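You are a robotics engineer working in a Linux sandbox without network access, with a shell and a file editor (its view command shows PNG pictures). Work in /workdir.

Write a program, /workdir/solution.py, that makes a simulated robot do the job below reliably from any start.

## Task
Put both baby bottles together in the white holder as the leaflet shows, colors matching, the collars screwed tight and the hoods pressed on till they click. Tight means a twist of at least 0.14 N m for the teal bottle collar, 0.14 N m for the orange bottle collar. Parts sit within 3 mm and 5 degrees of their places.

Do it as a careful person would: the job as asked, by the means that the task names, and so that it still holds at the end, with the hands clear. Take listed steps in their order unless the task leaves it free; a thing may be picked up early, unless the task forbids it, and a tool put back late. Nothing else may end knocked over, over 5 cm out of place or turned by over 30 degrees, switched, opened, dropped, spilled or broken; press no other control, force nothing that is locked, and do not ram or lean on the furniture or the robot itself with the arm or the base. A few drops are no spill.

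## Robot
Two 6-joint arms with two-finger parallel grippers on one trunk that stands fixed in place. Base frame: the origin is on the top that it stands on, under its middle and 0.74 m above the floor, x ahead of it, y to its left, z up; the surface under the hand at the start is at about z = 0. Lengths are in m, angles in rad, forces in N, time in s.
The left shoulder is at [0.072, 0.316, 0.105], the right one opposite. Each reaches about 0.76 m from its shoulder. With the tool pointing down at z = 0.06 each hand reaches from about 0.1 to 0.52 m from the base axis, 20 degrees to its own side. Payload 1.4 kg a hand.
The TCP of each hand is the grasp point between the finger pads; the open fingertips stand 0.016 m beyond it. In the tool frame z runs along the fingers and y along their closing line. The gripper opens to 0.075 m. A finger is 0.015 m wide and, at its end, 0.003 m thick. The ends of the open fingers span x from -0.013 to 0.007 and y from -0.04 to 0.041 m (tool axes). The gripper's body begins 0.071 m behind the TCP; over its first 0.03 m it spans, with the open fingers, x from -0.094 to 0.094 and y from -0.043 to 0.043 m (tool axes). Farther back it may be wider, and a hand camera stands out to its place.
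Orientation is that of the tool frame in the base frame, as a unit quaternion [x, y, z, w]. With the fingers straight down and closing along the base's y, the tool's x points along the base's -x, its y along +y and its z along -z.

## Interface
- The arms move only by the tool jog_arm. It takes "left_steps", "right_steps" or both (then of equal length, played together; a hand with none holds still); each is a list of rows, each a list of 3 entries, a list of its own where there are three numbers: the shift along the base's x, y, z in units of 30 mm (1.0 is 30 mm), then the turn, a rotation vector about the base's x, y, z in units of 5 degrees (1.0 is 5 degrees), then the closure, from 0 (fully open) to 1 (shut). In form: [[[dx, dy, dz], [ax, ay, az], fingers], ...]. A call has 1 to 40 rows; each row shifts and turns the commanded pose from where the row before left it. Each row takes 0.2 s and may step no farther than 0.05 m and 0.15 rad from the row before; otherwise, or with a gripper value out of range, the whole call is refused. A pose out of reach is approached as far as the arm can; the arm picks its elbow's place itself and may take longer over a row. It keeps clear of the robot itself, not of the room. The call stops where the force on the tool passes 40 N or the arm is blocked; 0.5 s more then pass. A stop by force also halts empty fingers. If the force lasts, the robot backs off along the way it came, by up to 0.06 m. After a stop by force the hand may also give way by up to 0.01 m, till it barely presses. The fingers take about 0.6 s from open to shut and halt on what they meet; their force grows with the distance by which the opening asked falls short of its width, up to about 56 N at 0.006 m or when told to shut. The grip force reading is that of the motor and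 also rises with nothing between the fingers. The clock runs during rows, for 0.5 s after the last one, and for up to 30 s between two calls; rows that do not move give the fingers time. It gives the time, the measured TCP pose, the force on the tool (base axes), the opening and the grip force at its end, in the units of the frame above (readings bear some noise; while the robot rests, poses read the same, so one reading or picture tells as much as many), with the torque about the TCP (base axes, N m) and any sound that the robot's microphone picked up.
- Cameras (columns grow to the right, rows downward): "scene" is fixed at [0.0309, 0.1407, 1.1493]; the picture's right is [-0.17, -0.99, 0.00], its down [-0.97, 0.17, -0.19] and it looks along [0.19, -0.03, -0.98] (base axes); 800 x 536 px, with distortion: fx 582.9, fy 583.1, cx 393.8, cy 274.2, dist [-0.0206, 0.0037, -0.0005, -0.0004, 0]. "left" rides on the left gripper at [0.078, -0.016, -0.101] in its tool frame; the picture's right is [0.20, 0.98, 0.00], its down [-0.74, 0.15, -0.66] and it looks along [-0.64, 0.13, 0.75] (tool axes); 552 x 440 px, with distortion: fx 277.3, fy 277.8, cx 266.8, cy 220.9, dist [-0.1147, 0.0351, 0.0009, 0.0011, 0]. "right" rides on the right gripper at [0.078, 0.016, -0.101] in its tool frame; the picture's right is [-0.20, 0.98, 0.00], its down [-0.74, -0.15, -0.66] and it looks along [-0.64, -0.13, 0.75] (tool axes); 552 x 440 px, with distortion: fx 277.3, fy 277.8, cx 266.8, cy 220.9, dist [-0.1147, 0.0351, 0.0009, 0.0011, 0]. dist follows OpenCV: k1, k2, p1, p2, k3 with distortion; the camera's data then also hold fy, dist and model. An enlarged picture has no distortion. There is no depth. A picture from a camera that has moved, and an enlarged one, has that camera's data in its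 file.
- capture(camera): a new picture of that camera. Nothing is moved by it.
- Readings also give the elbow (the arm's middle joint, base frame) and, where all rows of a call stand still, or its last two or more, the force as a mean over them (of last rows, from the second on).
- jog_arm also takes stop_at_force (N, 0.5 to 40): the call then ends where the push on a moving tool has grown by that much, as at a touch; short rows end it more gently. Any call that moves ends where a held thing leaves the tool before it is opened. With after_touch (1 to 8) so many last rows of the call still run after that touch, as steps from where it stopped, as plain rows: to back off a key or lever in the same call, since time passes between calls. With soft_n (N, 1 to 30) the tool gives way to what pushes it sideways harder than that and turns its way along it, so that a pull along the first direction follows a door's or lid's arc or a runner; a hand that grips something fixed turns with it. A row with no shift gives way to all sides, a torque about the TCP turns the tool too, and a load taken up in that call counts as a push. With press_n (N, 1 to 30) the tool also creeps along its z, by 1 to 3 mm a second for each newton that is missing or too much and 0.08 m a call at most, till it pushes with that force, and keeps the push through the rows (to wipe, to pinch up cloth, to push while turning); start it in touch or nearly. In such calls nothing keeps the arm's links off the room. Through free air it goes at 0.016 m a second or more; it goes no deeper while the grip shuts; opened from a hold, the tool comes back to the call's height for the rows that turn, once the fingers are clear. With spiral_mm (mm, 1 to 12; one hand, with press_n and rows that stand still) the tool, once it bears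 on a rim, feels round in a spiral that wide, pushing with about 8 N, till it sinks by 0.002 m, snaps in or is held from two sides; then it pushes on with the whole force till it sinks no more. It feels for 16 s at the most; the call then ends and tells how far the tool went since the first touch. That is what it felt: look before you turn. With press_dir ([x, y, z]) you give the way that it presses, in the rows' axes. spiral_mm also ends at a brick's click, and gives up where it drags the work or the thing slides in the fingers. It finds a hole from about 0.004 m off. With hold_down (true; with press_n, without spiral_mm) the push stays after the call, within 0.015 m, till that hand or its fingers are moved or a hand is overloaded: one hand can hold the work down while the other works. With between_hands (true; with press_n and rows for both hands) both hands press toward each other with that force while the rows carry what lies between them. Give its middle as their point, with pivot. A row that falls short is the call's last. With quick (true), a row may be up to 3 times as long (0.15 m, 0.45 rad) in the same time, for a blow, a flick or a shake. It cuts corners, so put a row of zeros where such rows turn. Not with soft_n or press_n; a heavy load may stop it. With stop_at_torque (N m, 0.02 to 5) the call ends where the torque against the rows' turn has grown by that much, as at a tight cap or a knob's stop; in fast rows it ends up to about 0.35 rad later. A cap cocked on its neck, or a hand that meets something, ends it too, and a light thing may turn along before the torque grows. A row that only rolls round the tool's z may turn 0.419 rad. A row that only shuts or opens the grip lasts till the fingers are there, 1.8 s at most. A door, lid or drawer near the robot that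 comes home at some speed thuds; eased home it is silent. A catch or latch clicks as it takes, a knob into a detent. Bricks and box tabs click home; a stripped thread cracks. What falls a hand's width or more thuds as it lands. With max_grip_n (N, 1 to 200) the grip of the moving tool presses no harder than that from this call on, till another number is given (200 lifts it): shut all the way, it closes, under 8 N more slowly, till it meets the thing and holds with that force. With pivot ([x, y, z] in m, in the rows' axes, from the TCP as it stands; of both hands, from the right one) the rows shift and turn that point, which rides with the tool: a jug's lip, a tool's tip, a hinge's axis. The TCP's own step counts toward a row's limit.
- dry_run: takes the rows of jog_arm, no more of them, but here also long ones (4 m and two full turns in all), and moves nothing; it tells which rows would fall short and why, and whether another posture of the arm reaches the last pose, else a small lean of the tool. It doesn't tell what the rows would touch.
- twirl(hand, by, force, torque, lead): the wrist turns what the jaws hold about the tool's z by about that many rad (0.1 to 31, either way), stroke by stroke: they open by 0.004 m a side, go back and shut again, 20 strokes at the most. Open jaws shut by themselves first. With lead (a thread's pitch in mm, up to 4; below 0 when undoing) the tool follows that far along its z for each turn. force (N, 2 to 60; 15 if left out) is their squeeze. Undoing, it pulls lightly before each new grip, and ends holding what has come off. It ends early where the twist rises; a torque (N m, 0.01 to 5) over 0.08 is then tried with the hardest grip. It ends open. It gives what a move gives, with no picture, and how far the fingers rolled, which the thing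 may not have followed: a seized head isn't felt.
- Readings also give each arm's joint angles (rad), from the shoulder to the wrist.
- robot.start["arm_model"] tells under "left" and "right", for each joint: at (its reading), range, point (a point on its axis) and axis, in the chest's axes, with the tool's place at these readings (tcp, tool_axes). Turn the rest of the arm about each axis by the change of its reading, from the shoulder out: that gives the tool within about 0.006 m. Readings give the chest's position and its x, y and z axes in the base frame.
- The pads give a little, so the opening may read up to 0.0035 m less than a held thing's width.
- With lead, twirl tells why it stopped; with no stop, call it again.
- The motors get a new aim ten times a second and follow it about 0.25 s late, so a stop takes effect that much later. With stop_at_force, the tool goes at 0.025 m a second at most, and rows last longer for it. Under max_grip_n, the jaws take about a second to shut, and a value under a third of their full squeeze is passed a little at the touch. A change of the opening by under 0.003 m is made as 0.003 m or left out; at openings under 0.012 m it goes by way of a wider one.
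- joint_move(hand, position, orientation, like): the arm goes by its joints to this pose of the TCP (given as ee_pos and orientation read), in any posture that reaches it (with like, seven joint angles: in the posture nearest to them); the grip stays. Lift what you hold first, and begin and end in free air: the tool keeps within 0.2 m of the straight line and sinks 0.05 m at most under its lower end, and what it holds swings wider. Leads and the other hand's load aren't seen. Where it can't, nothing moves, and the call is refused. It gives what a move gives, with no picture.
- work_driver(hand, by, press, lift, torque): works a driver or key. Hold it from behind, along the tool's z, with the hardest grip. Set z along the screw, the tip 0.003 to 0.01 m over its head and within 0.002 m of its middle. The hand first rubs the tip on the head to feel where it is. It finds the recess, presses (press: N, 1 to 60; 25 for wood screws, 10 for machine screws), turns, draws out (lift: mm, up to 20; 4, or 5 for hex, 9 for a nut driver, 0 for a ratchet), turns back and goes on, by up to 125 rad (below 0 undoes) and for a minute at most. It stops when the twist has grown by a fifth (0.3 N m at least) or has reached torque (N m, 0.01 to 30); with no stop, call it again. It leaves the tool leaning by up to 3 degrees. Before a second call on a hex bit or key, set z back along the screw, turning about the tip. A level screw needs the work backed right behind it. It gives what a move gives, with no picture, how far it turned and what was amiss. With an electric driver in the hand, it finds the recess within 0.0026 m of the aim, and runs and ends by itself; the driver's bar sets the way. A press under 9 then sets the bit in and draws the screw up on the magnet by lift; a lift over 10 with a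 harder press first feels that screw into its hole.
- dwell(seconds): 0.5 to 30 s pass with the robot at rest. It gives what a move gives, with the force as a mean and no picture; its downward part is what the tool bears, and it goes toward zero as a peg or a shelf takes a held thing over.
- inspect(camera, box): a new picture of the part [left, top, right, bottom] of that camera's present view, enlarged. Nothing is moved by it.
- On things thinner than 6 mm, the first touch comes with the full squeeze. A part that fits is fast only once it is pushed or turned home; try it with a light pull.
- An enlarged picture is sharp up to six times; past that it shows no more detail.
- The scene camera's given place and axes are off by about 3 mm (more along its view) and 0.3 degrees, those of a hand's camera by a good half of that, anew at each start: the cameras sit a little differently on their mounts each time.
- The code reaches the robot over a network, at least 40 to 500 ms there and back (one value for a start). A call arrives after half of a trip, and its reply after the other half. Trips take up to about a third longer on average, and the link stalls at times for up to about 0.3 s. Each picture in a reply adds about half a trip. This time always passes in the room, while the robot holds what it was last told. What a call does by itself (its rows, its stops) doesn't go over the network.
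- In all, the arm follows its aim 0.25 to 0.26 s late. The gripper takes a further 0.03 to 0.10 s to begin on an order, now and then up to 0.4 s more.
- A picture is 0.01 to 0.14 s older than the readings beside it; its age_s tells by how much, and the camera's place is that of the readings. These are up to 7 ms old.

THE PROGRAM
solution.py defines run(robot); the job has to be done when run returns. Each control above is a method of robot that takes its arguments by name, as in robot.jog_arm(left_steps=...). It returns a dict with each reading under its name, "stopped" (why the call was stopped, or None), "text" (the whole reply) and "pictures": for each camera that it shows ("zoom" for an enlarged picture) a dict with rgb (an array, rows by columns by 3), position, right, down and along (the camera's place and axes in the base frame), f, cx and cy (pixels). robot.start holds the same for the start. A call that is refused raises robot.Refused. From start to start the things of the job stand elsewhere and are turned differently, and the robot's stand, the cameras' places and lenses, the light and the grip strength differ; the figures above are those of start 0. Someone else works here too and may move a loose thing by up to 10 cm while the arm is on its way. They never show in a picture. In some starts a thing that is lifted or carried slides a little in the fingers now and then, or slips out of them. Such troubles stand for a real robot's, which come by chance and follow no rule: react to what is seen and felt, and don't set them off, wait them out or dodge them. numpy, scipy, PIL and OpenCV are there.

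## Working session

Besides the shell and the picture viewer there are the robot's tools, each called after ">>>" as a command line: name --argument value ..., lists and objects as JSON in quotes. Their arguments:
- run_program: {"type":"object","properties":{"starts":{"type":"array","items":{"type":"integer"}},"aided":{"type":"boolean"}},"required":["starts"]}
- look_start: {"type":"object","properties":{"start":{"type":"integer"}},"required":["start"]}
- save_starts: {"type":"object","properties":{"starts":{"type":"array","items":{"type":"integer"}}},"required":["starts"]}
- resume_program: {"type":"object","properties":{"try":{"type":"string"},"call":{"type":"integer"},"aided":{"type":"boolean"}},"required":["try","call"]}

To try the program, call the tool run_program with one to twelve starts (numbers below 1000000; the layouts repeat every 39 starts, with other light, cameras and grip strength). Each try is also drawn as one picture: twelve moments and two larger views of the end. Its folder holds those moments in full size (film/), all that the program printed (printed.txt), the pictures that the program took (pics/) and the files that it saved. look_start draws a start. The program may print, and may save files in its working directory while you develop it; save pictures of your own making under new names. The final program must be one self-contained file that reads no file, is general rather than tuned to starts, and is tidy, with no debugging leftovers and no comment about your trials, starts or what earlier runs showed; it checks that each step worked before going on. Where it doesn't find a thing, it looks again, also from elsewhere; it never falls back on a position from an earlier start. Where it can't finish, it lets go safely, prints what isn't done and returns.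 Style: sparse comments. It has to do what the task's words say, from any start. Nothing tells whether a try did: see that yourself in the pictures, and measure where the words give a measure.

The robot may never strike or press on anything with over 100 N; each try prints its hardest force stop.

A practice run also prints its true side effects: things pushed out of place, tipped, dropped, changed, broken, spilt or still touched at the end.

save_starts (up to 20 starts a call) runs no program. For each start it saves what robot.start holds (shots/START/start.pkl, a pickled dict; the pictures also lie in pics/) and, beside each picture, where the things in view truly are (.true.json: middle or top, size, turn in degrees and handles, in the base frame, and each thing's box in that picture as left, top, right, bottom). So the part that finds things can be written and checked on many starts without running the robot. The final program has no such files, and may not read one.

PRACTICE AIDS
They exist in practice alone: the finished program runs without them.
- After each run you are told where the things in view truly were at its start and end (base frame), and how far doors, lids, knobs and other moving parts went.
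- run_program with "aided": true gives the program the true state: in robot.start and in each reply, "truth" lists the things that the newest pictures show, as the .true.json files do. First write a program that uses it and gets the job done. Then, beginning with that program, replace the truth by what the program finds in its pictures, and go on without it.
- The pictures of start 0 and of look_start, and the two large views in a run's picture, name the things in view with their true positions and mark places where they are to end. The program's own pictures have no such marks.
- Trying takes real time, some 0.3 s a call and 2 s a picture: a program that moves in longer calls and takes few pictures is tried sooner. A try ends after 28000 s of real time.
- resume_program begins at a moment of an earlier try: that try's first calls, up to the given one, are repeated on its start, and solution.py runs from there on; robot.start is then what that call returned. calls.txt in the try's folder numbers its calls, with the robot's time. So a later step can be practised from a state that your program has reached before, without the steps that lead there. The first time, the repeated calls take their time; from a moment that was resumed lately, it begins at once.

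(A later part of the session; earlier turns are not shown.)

```bash
cd /workdir && cat src/rig.py
```

```text
class Trouble(Exception):
    """A step did not work out."""


def blend(A, B, t):
    t = np.asarray(t, float)[:, None]
    return pose(rot(t * rotvec(B[:3, :3] @ A[:3, :3].T)) @ A[:3, :3], A[:3, 3] + t * (B[:3, 3] - A[:3, 3]))


def steps(poses):
    return np.diff(poses[:, :3, 3], axis=0), rotvec(poses[1:, :3, :3] @ np.swapaxes(poses[:-1, :3, :3], 1, 2))


def shaded(eye, balls, P):
    """Which of the points the balls hide from the eye."""
    C, d = balls[:, :3] - eye, P - eye
    t = np.clip(d @ C.T / np.sum(d * d, 1)[:, None], 0, 1)
    return (np.linalg.norm(t[..., None] * d[:, None] - C, axis=-1) < balls[:, 3]).any(1)


class Rig:
    """The robot with what is known of the room: moves in true coordinates, and looks."""

    def __init__(self, robot):
        self.robot, self.now, self.rng = robot, robot.start, np.random.default_rng(0)
        self.arms = {side: Arm(side) for side in ('left', 'right')}
        self.lens = {name: View(robot.start['pictures'][name]) for name in ('left', 'right', 'scene')}
        mounts = {side: inv(self.reading(arm)) @ self.lens[side].T for side, arm in self.arms.items()}
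        self.cal = Calibration(self.arms, dict(mounts, scene=self.lens['scene'].T))
        self.stacks = [Stack('orange', ORANGE, 'short', Holder.HOLE, 90), Stack('teal', TEAL, 'tall', -Holder.HOLE, 140)]
        self.parts = [part for stack in self.stacks for part in stack.parts]
        self.others, self.heard, self.holder_found, self.moving = [], '', False, True
        self.whites = {name: [] for name in self.lens}

    def call(self, control, **arguments):
        reply = getattr(self.robot, control)(**arguments)
        self.now, self.heard = {**self.now, **reply}, self.heard + str(reply.get('heard', ''))
        for side, arm in self.arms.items():
            arm.opening = self.now[side + '_opening']
        return reply

    def reading(self, arm):
        return pose(Rot.from_quat(self.now[arm.side + '_orientation']).as_matrix(), self.now[arm.side + '_ee_pos'])

    def joints(self, arm, T=None):
        T = self.reading(arm) if T is None else T
        return arm.kin.ik(T[:3, :3], T[:3, 3])[0]

    def tool(self, arm):
        return arm.true(self.joints(arm))

    def partner(self, arm):
        return self.arms['left' if arm.side == 'right' else 'right']

    def where(self, part):
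        return part.T if part.hand is None else self.tool(part.hand) @ part.T

    def held(self, arm):
        return next((part for part in self.parts if part.hand is arm), None)

    def missing(self):
        return [part for part in self.parts if part.T is None]

    def loose_parts(self):
        return [part for part in self.parts if part.T is not None and part.hand is None and not part.seated]

    def arm_for(self, spot):
        return self.arms['left' if spot[1] > 0 else 'right']

    def holder_block(self):
        return Block(lifted(self.cal.holder(), 0.016), [0.102, 0.05, 0.016])

    def blocks(self, skip=()):
        out = self.others + [self.holder_block()] * self.holder_found
        return out + [b for p in self.parts if p.T is not None and p.hand is None and p not in skip for b in p.blocks()]

    def load(self, arm):
        if part := self.held(arm):
            return np.c_[carry(part.T, part.balls()[:, :3]), part.balls()[:, 3]]

    def room(self, arm, floor=0.0):
        """Clearance of the arm's postures; parts that have not been found may stand anywhere."""
        other, floor = self.partner(arm), max([floor] + [part.shape.height for part in self.missing()])
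        blocks, load, balls = self.blocks(), self.load(arm), other.balls(self.joints(other), load=self.load(other))
        return lambda Q: clearance(arm, Q, blocks, balls, None, load, floor=floor)

    def jog(self, arm, shifts, turns, **options):
        rows = [[(s / 0.03).tolist(), (np.degrees(t) / 5).tolist(), arm.closure] for s, t in zip(shifts, turns)]
        for i in range(0, len(rows), 40):
            self.moving = True
            if stopped := self.call('jog_arm', **{arm.side + '_steps': rows[i:i + 40]}, **options)['stopped']:
                if 'left the tool' in stopped and self.held(arm):
                    self.dropped(self.held(arm))
                return stopped

    def dropped(self, part):
        part.lose(self.where(part))
        raise Trouble(f'the {part.name} slipped out')

    def follow(self, arm, Q, speed=1.0, **options):
        """Run through finely spaced joint readings, easing in and out; gives the reason of a stop."""
        shifts, turns = steps(arm.kin.fk(Q))
        size = np.maximum(np.linalg.norm(shifts, axis=1) / 0.04, np.linalg.norm(turns, axis=1) / 0.12) / speed
        along = np.r_[0, np.cumsum(size + 1e-9)]
        n = int(along[-1]) + 1 + 2 * (along[-1] > 1)
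        pace = np.r_[0, np.cumsum(np.minimum(np.minimum(np.arange(n), np.arange(n)[::-1]) + 1, 3))]
        Q = np.stack([np.interp(pace / pace[-1] * along[-1], along, q) for q in Q.T], 1)
        shifts, turns = steps(arm.kin.fk(Q))
        if max(np.linalg.norm(shifts, axis=1).max() / 0.049, np.linalg.norm(turns, axis=1).max() / 0.148) > 1:
            return self.follow(arm, Q, speed * 0.85, **options)
        return self.jog(arm, shifts, turns, **options)

    def glide(self, arm, poses, speed=0.4, **options):
        """Take the tool from where it is through true poses."""
        Q, margin = arm.solve(poses)
        if margin.min() < -0.15 or np.abs(np.diff(Q, axis=0)).max(initial=0) > 0.6:
            raise Trouble('the way is out of reach')
        return self.follow(arm, np.vstack([self.joints(arm), Q[1:]]), speed, **options)

    def line(self, arm, T, speed=0.4, **options):
        return self.glide(arm, blend(self.tool(arm), T, np.linspace(0, 1, 16)), speed, **options)

    def settle(self, arm, T, within=0.0006):
        for _ in range(3):
            far, turned = gap(self.tool(arm), T)
            if far < within and turned < 0.01:
                return
            self.line(arm, T)

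    def lower(self, arm, T):
        """Go down to T by short moves; false, with the push taken back, where something holds the tool up."""
        start = self.tool(arm)
        aims = blend(start, T, np.linspace(0, 1, int(gap(start, T)[0] / 0.008) + 2))
        lag = 0.0
        for aim in aims[1:]:
            self.line(arm, lifted(aim, lag), 0.2)
            lag = self.tool(arm)[2, 3] - aim[2, 3]
            if lag > 0.005:
                self.line(arm, lifted(self.tool(arm), lag))
                return False
        return True

    def withdraw(self, arm, need):
        """Go straight up if the hand or its load has less room than that."""
        Q, free = arm.solve(lifted(self.tool(arm), np.arange(0, 0.17, 0.01)))
        Q = Q[:max(np.argmin(np.r_[free, -1] > -0.05), 1)]
        clear = self.room(arm)(Q)
        if clear[0] < min(need, clear.max()):
            self.follow(arm, Q[:np.argmax(np.minimum(clear, need + 0.006)) + 1], 0.4)

    def travel(self, arm, goal, margin=0.025, speed=1.0, floor=0.0):
        need = -0.003
        for _ in range(3):
            if np.abs(self.joints(arm) - goal).max() < 0.01:
                return
            self.withdraw(arm, need)
            path = find_route(arm, self.joints(arm), goal, self.room(arm, floor), self.rng, margin)
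            if path is None:
                need, margin = 0.015, 0.7 * margin
                continue
            Q = np.vstack([between(a, b, 0.01) for a, b in zip(path, path[1:])])
            if stopped := self.follow(arm, Q, speed):
                raise Trouble(f'stopped on the way ({stopped})')
            if np.linalg.norm((self.joints(arm) - goal) * LEVER) < 0.015:
                return
        raise Trouble('the arm does not get there')

    def fingers(self, arm, opening, force=200):
        arm.closure = float(np.clip(1 - opening / 0.075, 0, 1))
        self.jog(arm, np.zeros((1, 3)), np.zeros((1, 3)), max_grip_n=force)
        for _ in range(5 if force < 12 else 0):
            before = arm.opening
            self.call('dwell', seconds=0.7)
            if before - arm.opening < 0.0004:
                break

    def frame(self, camera, points, margin):
        """The part of the camera's picture that shows the points."""
        arm, lens = self.arms.get(camera), self.lens[camera]
        C = carry(inv(self.cal.camera(camera, arm and self.joints(arm))), points)
        C = C[C[:, 2] > 0.03]
        if len(C):
            uv, pad = lens.distort(lens.pixel(C)), margin * lens.f / C[:, 2:]
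            lo, hi = np.maximum((uv - pad).min(0), 0), np.minimum((uv + pad).max(0), [lens.w, lens.h])
            return [*map(int, lo), *map(int, hi)] if (hi - lo).min() > 20 else None

    def picture(self, camera, box=None):
        """A picture, or its enlarged part, with the camera's calibrated pose."""
        if self.moving:
            self.call('dwell', seconds=0.6)
            self.moving = False
        arm = self.arms.get(camera)
        if box:
            view = View(self.call('inspect', camera=camera, box=box)['pictures']['zoom'])
        else:
            view = View(self.call('capture', camera=camera)['pictures'][camera])
        view.name, view.q = camera, arm and self.joints(arm, view.T @ inv(self.cal.mounts[camera]))
        view.T = self.cal.camera(camera, view.q)
        view.white = np.median(self.whites[camera]) if self.whites[camera] else None
        return view

    def body(self, camera, q=None, pad=0.0):
        """Balls that cover what the camera may see of the robot."""
        balls = [TRUNK]
        for side, arm in self.arms.items():
            cover = np.c_[arm.balls(q if side == camera and q is not None else self.joints(arm))]
            balls.append(cover[:-len(STALK)] + [0, 0, 0, pad / 5] if side == camera else cover + [0, 0, 0, pad])
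        return np.vstack(balls)

    def hidden(self, camera, eye, target=None, q=None):
        """A test for points that the robot or other things hide from the eye."""
        balls = self.body(camera, q)
        solids = [(p.shape, inv(self.where(p))) for p in self.parts if p.T is not None and not (target and p in target.members)]
        if self.holder_found and target is not None:
            solids.append((Holder(), inv(self.cal.holder())))

        def test(P):
            out = shaded(eye, balls, P)
            for shape, back in solids:
                out |= shape.hides(carry(back, eye), carry(back, P), 0.985, 0.0005)
            return out
        return test

    def fit(self, view, shape, T, cov, target=None):
        return Fit(view, shape, T, cov, self.hidden(view.name, view.T[:3, 3], target), self.rng)

    def see_holder(self, view, strict):
        """Refine the calibration; false if the holder is not there, None if too little of its place is in view."""
        fit = self.fit(view, Holder(), *self.cal.prior(view.name, view.q))
        least, shown = (0.8, 0.45) if strict else (0.6 + max(0.3 - fit.seen, 0), 0.1)
        good = fit.quality > least and fit.seen > shown and self.cal.update(view.name, view.q, fit.T, fit.info)
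        view.T = self.cal.camera(view.name, view.q)
        if good and strict:
            self.whites[view.name].append(view.redness(carry(self.cal.holder(), np.linspace([0, -0.035, Holder.TOP], [0, 0.035, Holder.TOP], 9))))
        return bool(good) if good or fit.seen > 0.3 else None

    def see(self, view, body, wide, least=0.45):
        """Refine the pose of a part or stack, which may have moved within the wide covariance; tells as see_holder does."""
        if body.hand is None:
            frame, doubt, (depth, lean) = np.eye(4), 2 * self.cal.doubt(view.name, view.q), (0.001, 0.7)
        else:
            frame, doubt, (depth, lean) = body.hand.true(view.q), spread(0.5, 0.5, 0.5, 0.15, 0.15, 0.15), body.vague
        T = inv(view.T) @ frame @ body.T
        near, wide = body.cov + seen_from(T, doubt), body.cov + wide + seen_from(T, doubt)
        fit = self.fit(view, body.looks(), T, near, body)
        if fit.quality < 0.9:
            other = self.fit(view, body.looks(), T, wide, body)
            if other.quality > max(fit.quality + 0.05, 0.35 + 0.015 * other.surprise) and other.seen > 0.7 * fit.seen:
                fit = other
        if fit.quality < least or fit.seen < 0.2:
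            return False if fit.seen > 0.3 else None
        ray, noise = unit(inv(T)[:3, 3] - body.level * UP), spread(0.4, 0.4, 0.4, lean, lean, lean)
        noise[:3, :3] += np.outer(ray, ray) * depth ** 2
        stayed, moved = (fit.tempered(prior, seen_from(standing(-body.level * UP), noise)) for prior in (near, wide))
        _, T, body.cov = moved if moved[0] > stayed[0] + 1.5 else stayed
        body.T = T = inv(frame) @ view.T @ T
        if body.hand is None:
            body.rest(T)
            body.cov = seen_from(inv(T) @ body.T, body.cov)
        return True

    def close_up(self, camera, bodies, margin=0.012):
        return self.picture(camera, self.frame(camera, np.vstack([carry(self.where(b), b.outline()) for b in bodies]), margin))

    def look_at_holder(self, camera, margin=0.012, strict=False):
        return self.see_holder(self.picture(camera, self.frame(camera, self.holder_corners(), margin)), strict)

    def holder_corners(self):
        return carry(self.cal.holder(), [[x, y, Holder.TOP] for x in (-0.1, 0.1) for y in (-0.05, 0.05)])

    def glances(self, arm, middle, near, far):
        """Random postures from which the hand's camera looks down on a point: how far off its centre, joints, camera's place."""
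        Q = self.rng.uniform([-1.8, -1.2, 0.6, -0.3, 0.5, -1.95], [1.8, 1.5, 2.6, 1.45, 2.64, 1.95], (20000, 6))
        Q[:, 0] += arm.kin.s * np.arctan2(*(middle - arm.kin.base)[1::-1])
        tools = arm.true(Q)
        eyes = tools @ self.cal.mounts[arm.side]
        rays = middle - eyes[:, :3, 3]
        (u, v, w), length = np.einsum('nij,ni->jn', eyes[:, :3, :3], unit(rays)), np.linalg.norm(rays, axis=1)
        good = (abs(u) < 0.65 * w) & (abs(v + 0.1 * w) < 0.45 * w) & (length > near) & (length < far) & (rays[:, 2] < -0.5 * length)
        return np.c_[np.hypot(u, 1.5 * (v + 0.27)), Q, eyes[:, :3, 3]][good & (arm.freedom(Q) > 0.08) & (tools[:, 2, 2] < -0.2)]

    def viewpoints(self, arm, points, near, far, target=None, floor=0.0):
        """Free postures from which the hand's camera sees the points, and the camera's places."""
        found = np.vstack([self.glances(arm, points.mean(0), near, far) for _ in range(5)])
        _, Q, eyes = np.split(found[np.argsort(found[:, 0])][:800], [1, 7], 1)
        clear = np.flatnonzero(self.room(arm, floor)(Q) > 0.025)[:80] if len(Q) else []
        clear = [i for i in clear if self.hidden(arm.side, eyes[i], target, Q[i])(points).mean() < 0.3]
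        return Q[clear], eyes[clear]

    def calibrate(self, arm, views=6):
        """Look at the holder from well spread postures, above all parts, to learn the arm's true geometry."""
        points, floor = carry(self.cal.holder(), Holder().edges(UP)[::6, :3]), max(p.shape.height for p in self.parts)
        Q, used, good = self.viewpoints(arm, points, 0.22, 0.45, floor=floor)[0], [], 0
        while len(Q) > len(used) and good < views and len(used) < good + 4:
            novelty = np.min([np.linalg.norm((Q - q) * [1, 1, 1, 1, 1, 0.5], axis=1) for q in used or [self.joints(arm)]], 0)
            used.append(Q[np.argmax(novelty if used else -novelty)])
            self.travel(arm, used[-1], 0.03, floor=floor)
            good += bool(self.look_at_holder(arm.side, 0.012 if good else 0.045, True))
        return good >= 3
```

```bash
cd /workdir && cat src/cal.py; cat src/scout.py
```

```text
def spread(*sigmas):
    """Covariance of a twist from three lengths in mm and three angles in degrees."""
    return np.diag((np.array(sigmas) * np.repeat([1e-3, np.pi / 180], 3)) ** 2)


def loose(T, mm=3.0, height=1.0, turn=3.0, lean=0.5, round=True):
    """Covariance of a thing at T that rests on something: unsure mainly along the table."""
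    A = np.kron(np.eye(2), T[:3, :3].T)
    cov = A @ spread(mm, mm, height, lean, lean, turn) @ A.T
    if round:
        cov[5], cov[:, 5] = 0, 0
    return cov


def seen_from(T, cov):
    """A covariance in the frame in which T is given, in the frame of T."""
    A = adjoint(inv(T))
    return A @ cov @ A.T


class Calibration:
    """Kalman filter over the errors of both arms and all cameras, with the holder as the target."""
    SLOT = {'left': slice(0, 22), 'right': slice(22, 44), 'scene': slice(44, 50)}
    NOISE = spread(0.35, 0.35, 0.35, 0.1, 0.1, 0.1)

    def __init__(self, arms, mounts):
        self.arms, self.mounts = arms, mounts
        hand = np.r_[Arm.SIGMA ** 2, np.diag(spread(1.7, 1.7, 2.5, 0.2, 0.2, 0.2))]
        self.x = np.r_[Arm.MEAN, np.zeros(6), Arm.MEAN, np.zeros(15)]
        self.P = np.diag(np.r_[hand, hand, np.diag(spread(3, 3, 6, 0.3, 0.3, 0.3)), np.zeros(3)])
        self.share()

    def share(self):
        for side, arm in self.arms.items():
            arm.error = self.x[self.SLOT[side]][:16]

    def camera(self, name, q, x=None):
        e = (self.x if x is None else x)[self.SLOT[name]]
        mount = self.mounts[name] @ twist(e[-6:])
        return mount if name == 'scene' else self.arms[name].true(q, e[:16]) @ mount

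    def holder(self, x=None):
        x = self.x if x is None else x
        return pose(rot([0, 0, x[52]]), [x[50], x[51], 0])

    def loosen(self, mm, T=None):
        """The holder may have shifted by so much, from T if that is given."""
        self.P[50:, 50:] += np.diag(np.array([1e-3, 1e-3, 5e-3]) * mm) ** 2
        if T is not None:
            self.x[50:] = T[0, 3], T[1, 3], np.arctan2(T[1, 0], T[0, 0])

    def expect(self, name, q, x=None):
        """The holder in the camera frame and how it changes with the state."""
        x = self.x if x is None else x
        view = lambda x: inv(self.camera(name, q, x)) @ self.holder(x)
        T, J = view(x), np.zeros((6, len(x)))
        for i in np.r_[self.SLOT[name], 50:53]:
            J[:, i] = untwist(inv(T) @ view(x + 1e-5 * np.eye(len(x))[i])) / 1e-5
        return T, J

    def prior(self, name, q):
        T, J = self.expect(name, q)
        return T, J @ self.P @ J.T + seen_from(T, self.NOISE)

    def doubt(self, name, q):
        """Covariance of the camera's pose, in its own frame."""
        T, J = self.expect(name, q)
        return seen_from(inv(T), J[:, :50] @ self.P[:50, :50] @ J[:, :50].T) + self.NOISE

    def update(self, name, q, T, info):
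        """Take in a sighting of the holder, unless it contradicts the others."""
        noise = 2 * np.linalg.inv(info + np.eye(6)) + seen_from(T, self.NOISE)
        x = self.x
        for _ in range(3):
            guess, J = self.expect(name, q, x)
            miss = untwist(inv(guess) @ T) + J @ (x - self.x)
            S = J @ self.P @ J.T + noise
            gain = self.P @ J.T @ np.linalg.inv(S)
            x = self.x + gain @ miss
        self.surprise = miss @ np.linalg.solve(S, miss)
        if self.surprise > 45:
            return False
        self.x, self.P = x, self.P - gain @ S @ gain.T
        self.share()
        return True


# High postures out of the scene camera's way, drawn in or stretched out.
ASIDE = np.array([[swing, *shape] for shape in (HOME[1:], [0.4, 0.6, 0.8, 1.57, 0]) for swing in (HOME[0], -1.35, -2.0, 0.0)])


def overlap(a, b):
    a, b = a.astype(np.float32), b.astype(np.float32)
    return cv2.intersectConvexConvex(a, b)[0] > 0.4 * min(cv2.contourArea(a), cv2.contourArea(b))


class Sighting:
    """A pose that a chart suggests for a part; odd attitudes, long moves, far places and those found empty count against it."""

    def __init__(self, chart, holder, part, share, length, seen, T, usual):
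        clear, middle = part.kind == 'bottle', carry(T, part.level * UP)
        refuted = sum(np.linalg.norm(middle - p) < 0.015 and T[:3, 2] @ z > 0.9 for p, z in part.refuted)
        odd = (not usual) + (part.last is not None and np.linalg.norm((middle - part.last)[:2]) > 0.16)
        self.part, self.name, self.T, self.middle, self.hull = part, part.name, T, middle, chart.hull(carry(T, part.outline()))
        remote = 1 + (np.linalg.norm(middle - holder[:3, 3]) / 0.55) ** 4
        self.whole = part.kind != 'vent' or chart.tube_ends(T)
        self.worth = length * max(share - (0.33 if clear else 0.5), 0) ** 2 * 0.4 ** odd * 0.3 ** (refuted + (self.whole is False)) / remote
        self.sure = share > (0.53 if clear else 0.74) + 0.08 * odd + 0.3 * max(0.85 - seen, 0) and not refuted


class Scout(Rig):
    """Finds the holder, the parts and what stands in the way."""
    # Tint, width of its patch, reach and step of the search in mm, and headings tried.
    FURNITURE = {'holder': (Holder(), WHITE, 110, 72, 4, range(0, 360, 8)), 'stand': (STAND, GREEN, 100, 90, 4, range(0, 180, 4))}

    def __init__(self, robot):
        super().__init__(robot)
        self.shares, self.leaflets, self.pegs, self.clutter, self.guesses, self.missed = {}, [], [], [], [], []
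        self.risen, self.calibrated, self.astray, self.table, self.stand = False, False, False, None, None

    def park(self, *arms):
        for arm in arms or self.arms.values():
            self.travel(arm, HOME)

    def clear_view(self, points):
        """Move the arms to where they hide the fewest of the points from the scene camera."""
        eye = self.lens['scene'].T[:3, 3]
        for arm in self.arms.values():
            hides = [shaded(eye, np.c_[arm.balls(q)] + [0, 0, 0, 0.015], points).sum() for q in ASIDE]
            self.travel(arm, ASIDE[np.argmin(hides + 1000 * (self.room(arm)(ASIDE) < 0.025))])

    def rise(self):
        """Lift both hands from the shoulder, clear of whatever stands on the table."""
        self.risen = True
        for arm in self.arms.values():
            q = self.joints(arm)
            high = q - [0, 0.45, 0, 0, 0, 0]
            if stopped := self.follow(arm, np.vstack([between(q, high, 0.01), between(high, HOME, 0.01)])):
                raise Trouble(f'stopped on the way ({stopped})')

    def chart(self, camera, boxes, chart=None):
        for box in boxes:
            view = self.picture(camera, box)
            chart = chart or Chart(camera, view.T[:3, 3])
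            chart.add(view, self.body(camera, pad=0.015))
        return chart

    def read_leaflets(self, camera):
        """Note the leaflets that the camera shows, each unless it has been seen much better."""
        view = self.picture(camera)
        paper = cv2.GaussianBlur((papery(view) - 0.3) * view.past(self.body(camera)), (0, 0), 3)
        starts = placed(*np.mgrid[0.2:0.8:0.02, -1.1:1.1:0.025, -0.4:0.5:0.2].reshape(3, -1))
        score, away = LEAFLET.fill(view, paper, starts), lambda i: np.linalg.norm(starts[:, :2, 3] - starts[i, :2, 3], axis=1)
        for _ in range(3):
            near, found = away(np.argmax(score)) < 0.3, []
            for _ in range(5):
                i = np.argmax(score - 9 * ~near)
                score[away(i) < 0.03] = -9
                fit = self.fit(view, LEAFLET, inv(view.T) @ starts[i], loose(starts[i], 25, 2, 9, 0.3, False))
                found.append((fit.quality + LEAFLET.fill(view, paper, (view.T @ fit.T)[None])[0], view.T @ fit.T))
            score[near] = -9
            worth, T = max(found, key=lambda f: f[0])
            if worth > max([1.25 if abs(T[1, 3]) < 0.5 else 1.05] + [w - 0.1 for w, known in self.leaflets if gap(known, T)[0] < 0.4]):
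                self.leaflets = [(w, known) for w, known in self.leaflets if gap(known, T)[0] >= 0.4] + [(worth, flat(T))]
        self.furnish()

    def leaflet_ahead(self):
        return any(abs(T[1, 3]) < 0.5 for _, T in self.leaflets)

    def seek_leaflet(self):
        """Look for it with the hands' cameras, keeping above its height."""
        for arm in self.arms.values():
            if not self.leaflet_ahead():
                for q in self.viewpoints(arm, np.array([[0.48, -0.1 * arm.kin.s, 0.08]]), 0.38, 0.7, floor=0.27)[0][:1]:
                    self.travel(arm, q, floor=0.27)
                    self.read_leaflets(arm.side)
                    self.travel(arm, HOME, floor=0.27)

    def read_furniture(self, chart):
        for _, T in self.leaflets:
            chart.cover(chart.hull(carry(T, np.vstack([LEAFLET.corners, [[0.193, y, 0] for y in (-0.21, 0.21)]]))), 3)
        for name, (shape, tint, size, reach, step, turns) in self.FURNITURE.items():
            if self.shares.get(name, 0) < 0.78:
                for share, _, seen, T in chart.match(shape, tint, np.eye(4), size, reach, step, np.radians(turns), self.rng, 4)[:1]:
                    if name == 'holder':
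                        share = float(share > 0.35 and self.try_holder(chart.camera, flat(T), share * seen > 0.85))
                    if share > self.shares.get(name, 0.55):
                        self.shares[name] = share
                        if name == 'stand':
                            self.stand = flat(T)
                            self.pegs = [carry(self.stand, [[0.045 * end, 0, 0], [0.1 * end, 0, 0]]) for end in (-1, 1)]
        around = np.mgrid[-8:9:4, -8:9:4, 25:46:20].reshape(3, -1).T / 1000
        self.pegs = [pair for pair in self.pegs if not any(chart.plain(p + around) for p in pair)]
        if self.holder_found:
            chart.cover(chart.hull(np.vstack([self.holder_corners(), self.holder_corners() * [1, 1, 0]])), 2)

    def move_holder(self, T):
        change = T @ inv(self.cal.holder())
        self.cal.loosen(12, T)
        for stack in self.stacks:
            if stack.members:
                stack.rest(change @ stack.T)

    def try_holder(self, camera, T, plain):
        """Take the holder to be at T if there is room for it and it is plain to see, or an enlarged picture bears it out."""
        before = self.cal.holder()
        if min(b.distance(carry(T, Holder().edges(UP)[:, :3])).min() for b in FIXTURES) < -0.015:
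            return False
        self.move_holder(T)
        if good := bool(plain or self.look_at_holder(camera, 0.04, True)):
            self.holder_found = True
        else:
            self.move_holder(before)
        return good

    def vacant(self, part, T):
        """Whether the part could be at T without reaching into the robot, the holder or another part."""
        blocks = FIXTURES + [b for p in self.parts if p.T is not None and p.hand is None for b in p.blocks()]
        return all(b.distance(carry(T, part.balls()[:, :3])).min() > -0.002 for b in blocks + [self.holder_block()])

    def sightings(self, chart):
        """The sightings of the missing parts that explain most without one covering another, and the rest."""
        wanted, seen = [part.name for part in self.missing()], []
        for part in {part.name: part for part in self.missing()}.values():
            size, reach = {'vent': (25, 54), 'bottle': (56, 45)}.get(part.kind, (2000 * part.shape.radius, 18))
            for k, rest in enumerate(part.attitudes()):
                for found in chart.match(part.shape, part.tint, rest, size, reach, 3, np.radians(range(0, 360, 15)), self.rng):
                    seen += [Sighting(chart, self.cal.holder(), part, *found, k == 0)] * self.vacant(part, found[-1])
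        seen, best = [s for s in seen if s.worth > 0], []
        for s in [s for s in seen if any(o.name != s.name and o.worth > 1.1 * s.worth and overlap(o.hull, s.hull) for o in seen)]:
            s.worth, s.sure = s.worth / 2, False
        for s in [s for s in seen if s.part.kind == 'teat']:
            s.sure &= not any(o.part.kind == 'bottle' and o.worth > 0.5 and overlap(o.hull, s.hull) for o in seen)
        for _ in range(60):
            chosen = []
            for s in sorted(seen, key=lambda s: -s.worth * self.rng.uniform(0.3, 1)):
                if sum(c.name == s.name for c in chosen) < wanted.count(s.name) and not any(overlap(s.hull, c.hull) for c in chosen):
                    chosen.append(s)
            best = max(best, chosen, key=lambda some: sum(s.worth for s in some))
        rest = [s for s in seen if not any(overlap(s.hull, c.hull) for c in best)]
        for s in best:
            s.sure &= not any(rival.name == s.name and rival.sure and rival.worth > 0.6 * s.worth for rival in rest)
        return best, rest

    def distinct(self, sighting):
        """The vents differ only in length: one whose end is hidden is told by the other being known."""
        return sighting.whole or sighting.whole is None and sum(part.kind == 'vent' for part in self.missing()) == 1

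    def adopt(self, sighting):
        for part in [part for part in self.missing() if part.name == sighting.name][:1]:
            if self.vacant(part, sighting.T):
                part.rest(sighting.T)
                part.cov = loose(part.T, 4, 1, 4, 0.5)
                return part

    def verify(self, arm, guess):
        """Adopt a doubtful sighting if an enlarged picture bears it out."""
        if part := self.distinct(guess) and self.adopt(guess):
            if not self.see(self.close_up(arm.side, [part], 0.025), part, loose(part.T, 7, 4, 8, 7), 0.66):
                part.T = None

    def read(self, chart, overhead=False):
        """Take from a chart what is still missing."""
        chart.colour()
        self.read_furniture(chart)
        large = chart.clutter(90)
        solids = [carry(self.where(p), p.outline()) for p in self.parts if p.T is not None] + [b.corners() for b in FIXTURES[2:]]
        for outline in large + tuple(map(chart.hull, solids)):
            chart.cover(outline, 3)
        if self.calibrated:
            chosen, rest = self.sightings(chart)
            for sighting in sorted(chosen, key=lambda s: not s.whole):
                chart.cover(sighting.hull, 10)
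                self.adopt(sighting) if sighting.sure and self.distinct(sighting) else rest.append(sighting)
            self.guesses += rest
        if overhead:
            self.clutter = []
            if self.stand is not None:
                chart.cover(chart.hull(carry(self.stand, np.vstack([STAND.corners, STAND.corners + 0.04 * UP]))), 8)
            for outline in large + chart.clutter(14):
                (x, y), size, angle = cv2.minAreaRect(1000 * chart.at_height(outline[:, 0], 0)[:, :2].astype(np.float32))
                half = np.r_[np.array(size) / 2000, min(min(size) / 700, 0.2)]
                self.clutter.append(Block(placed(x / 1000, y / 1000, np.radians(angle)), half))
        chart.shed()
        self.furnish()

    def furnish(self):
        """List the obstacles, less those guessed at where a part or the robot turned out to be."""
        solid = [carry(p.T, p.balls()[:, :3]) for p in self.parts if p.T is not None and p.hand is None]
        solid = np.vstack(solid + [b.T[:3, 3] + [0, y, 0] for b in FIXTURES for y in (-0.08, 0, 0.08)])
        guessed = self.clutter + [post(*p[:2], 0.012, 0.047) for pair in self.pegs for p in pair]
        self.others = [b for b in guessed if b.distance(solid).min() > 0] + self.stand_blocks()
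        for _, T in self.leaflets:
            self.others += [Block(T @ pose(rot([0, 0.52, 0]), [0.075, 0, 0.136]), [0.007, 0.217, 0.155]),
                            Block(T @ standing([0.14, 0, 0.06]), [0.055, 0.21, 0.06])]

    def stand_blocks(self):
        return [] if self.stand is None else [Block(lifted(self.stand, -0.01), [0.135, 0.034, 0.016])]

    def afloat(self, part):
        """How far the part is seen above what it rests on, which is the arm's error of height at that spot."""
        P = carry(part.T, part.outline())
        grounds = [self.holder_block()] + self.stand_blocks()
        return np.clip(min(P[:, 2].min(), *(b.distance(P).min() for b in grounds)), -0.012, 0.006)

    def overview(self):
        """Chart the table from the scene camera, swinging the arms aside for as long as something is missing."""
        lens, chart = self.lens['scene'], None
        tiles = [[int(v) for v in np.array([x, y, x + 0.53, y + 0.53]) * ([lens.w, lens.h] * 2)] for x in (0, 0.47) for y in (0, 0.47)]
        unseen = np.mgrid[0.1:0.66:0.03, -0.66:0.67:0.03, 0:1].reshape(3, -1).T
        for look in range(3):
            self.clear_view(unseen[lens.inside(lens.project(unseen))])
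            chart = self.chart('scene', tiles, chart)
            self.read_leaflets('scene')
            unseen = unseen[sample(chart.known.astype(np.float32), chart.project(unseen)[None])[0] < 0.5] if len(unseen) else unseen
            if look or not self.calibrated:
                self.read(chart, True)
                furnished = self.leaflet_ahead() and min(self.shares.get(name, 0) for name in self.FURNITURE) > 0.7
                if furnished and not (self.calibrated and self.missing()):
                    break
        self.park()
        self.table = chart
        self.seek_leaflet()

    def peer(self, spot):
        """Chart the table round a spot with a hand's camera, aslant from above."""
        points = spot + np.mgrid[-1:2, -1:2, 0:1].reshape(3, -1).T * 0.06
        arm = self.arm_for(spot)
        Q, eyes = self.viewpoints(arm, points, 0.3, 0.55)
        if len(Q):
            self.park(self.partner(arm))
            self.travel(arm, Q[np.argmin(np.abs(unit(eyes - spot)[:, 2] - 0.85) + self.rng.uniform(0, 0.1, len(Q)))])
            known = len(self.guesses)
            self.read(self.chart(arm.side, [self.frame(arm.side, points, 0.13)]))
            for guess in sorted(self.guesses[known:], key=lambda s: -s.worth)[:2]:
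                self.verify(arm, guess)

    def comb(self, done):
        """Peer at doubtful sightings first, then where missing parts last were, then where the scene camera saw least."""
        spots = np.mgrid[0.08:0.6:0.22, -0.77:0.8:0.22, 0:1].reshape(3, -1).T
        around = self.table.project(spots[:, None] + np.mgrid[-5:6, -5:6, 0:1].reshape(3, -1).T * 0.022)
        unseen = 1 - sample(self.table.known.astype(np.float32), around).mean(1)
        spots = [spots[i] for i in np.argsort(np.abs(spots[:, 1]) - unseen) if self.table.on_table(spots[i])]
        visited = []
        while not done():
            wanted = [part.kind for part in self.missing()]
            hints = [s.middle for s in sorted(self.guesses, key=lambda s: -s.worth) if s.part.kind in wanted and self.vacant(s.part, s.T)][:6]
            hints += [part.last for part in self.missing() if part.last is not None]
            fresh = [p * [1, 1, 0] for p in hints + spots if all(np.linalg.norm((p - q)[:2]) > 0.04 for q in visited)]
            if not fresh:
                return
            visited.append(fresh[0])
            self.peer(fresh[0])

    def holder_from_above(self):
        self.clear_view(carry(self.cal.holder(), Holder().edges(UP)[::8, :3]))
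        return self.look_at_holder('scene', 0.03)

    def check_holder(self):
        """Look for the holder anew unless it is seen in its place or, with bottles in it, was not missed there."""
        self.cal.loosen(2)
        doubtful, self.astray = self.astray or not any(stack.members for stack in self.stacks), False
        if self.holder_found and (self.holder_from_above() or not doubtful):
            return
        self.shares.pop('holder', None)
        self.overview()
        self.comb(lambda: 'holder' in self.shares)
        if 'holder' not in self.shares:
            raise Trouble('the holder is not to be seen')
        self.holder_from_above()

    def survey(self):
        """Find the holder, calibrate the arms on it, and find all parts whose place is not known."""
        self.guesses = []
        if not self.risen:
            self.rise()
        self.check_holder()
        if not self.calibrated:
            for arm in self.arms.values():
                self.park(self.partner(arm))
                if not self.calibrate(arm):
                    self.park(arm)
                    self.cal, self.holder_found = Calibration(self.arms, self.cal.mounts), False
                    raise Trouble(f'the {arm.side} camera does not find the holder')
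            self.holder_from_above()
            self.calibrated, self.shares = True, {'holder': 1.0}
        self.check_table()
        if any(len(part.refuted) > 1 for part in self.missing()):
            self.forget()
        if self.missing():
            self.overview()
            self.comb(lambda: not self.missing())
            for sighting in sorted(self.guesses, key=lambda s: -s.worth):
                self.adopt(sighting)
            self.furnish()

    def forget(self):
        """Give up the places of all loose parts, since one may have been taken for another."""
        for part in self.loose_parts():
            part.lose(part.T)

    def check_table(self):
        """Forget the loose parts that the scene camera shows to be gone, each once at most; true if there are none."""
        parts = [part for part in self.loose_parts() if part not in self.missed]
        view = self.close_up('scene', parts, 0.03) if parts else None
        fits = [self.fit(view, p.shape, inv(view.T) @ p.T, loose(p.T, 4, 2, 3, 0.5), p) for p in parts]
        gone = [p for p, fit in zip(parts, fits) if fit.quality < 0.3 and fit.seen > 0.8]
        for part in gone:
            part.lose(part.T)
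        self.missed += gone
        return not gone
```

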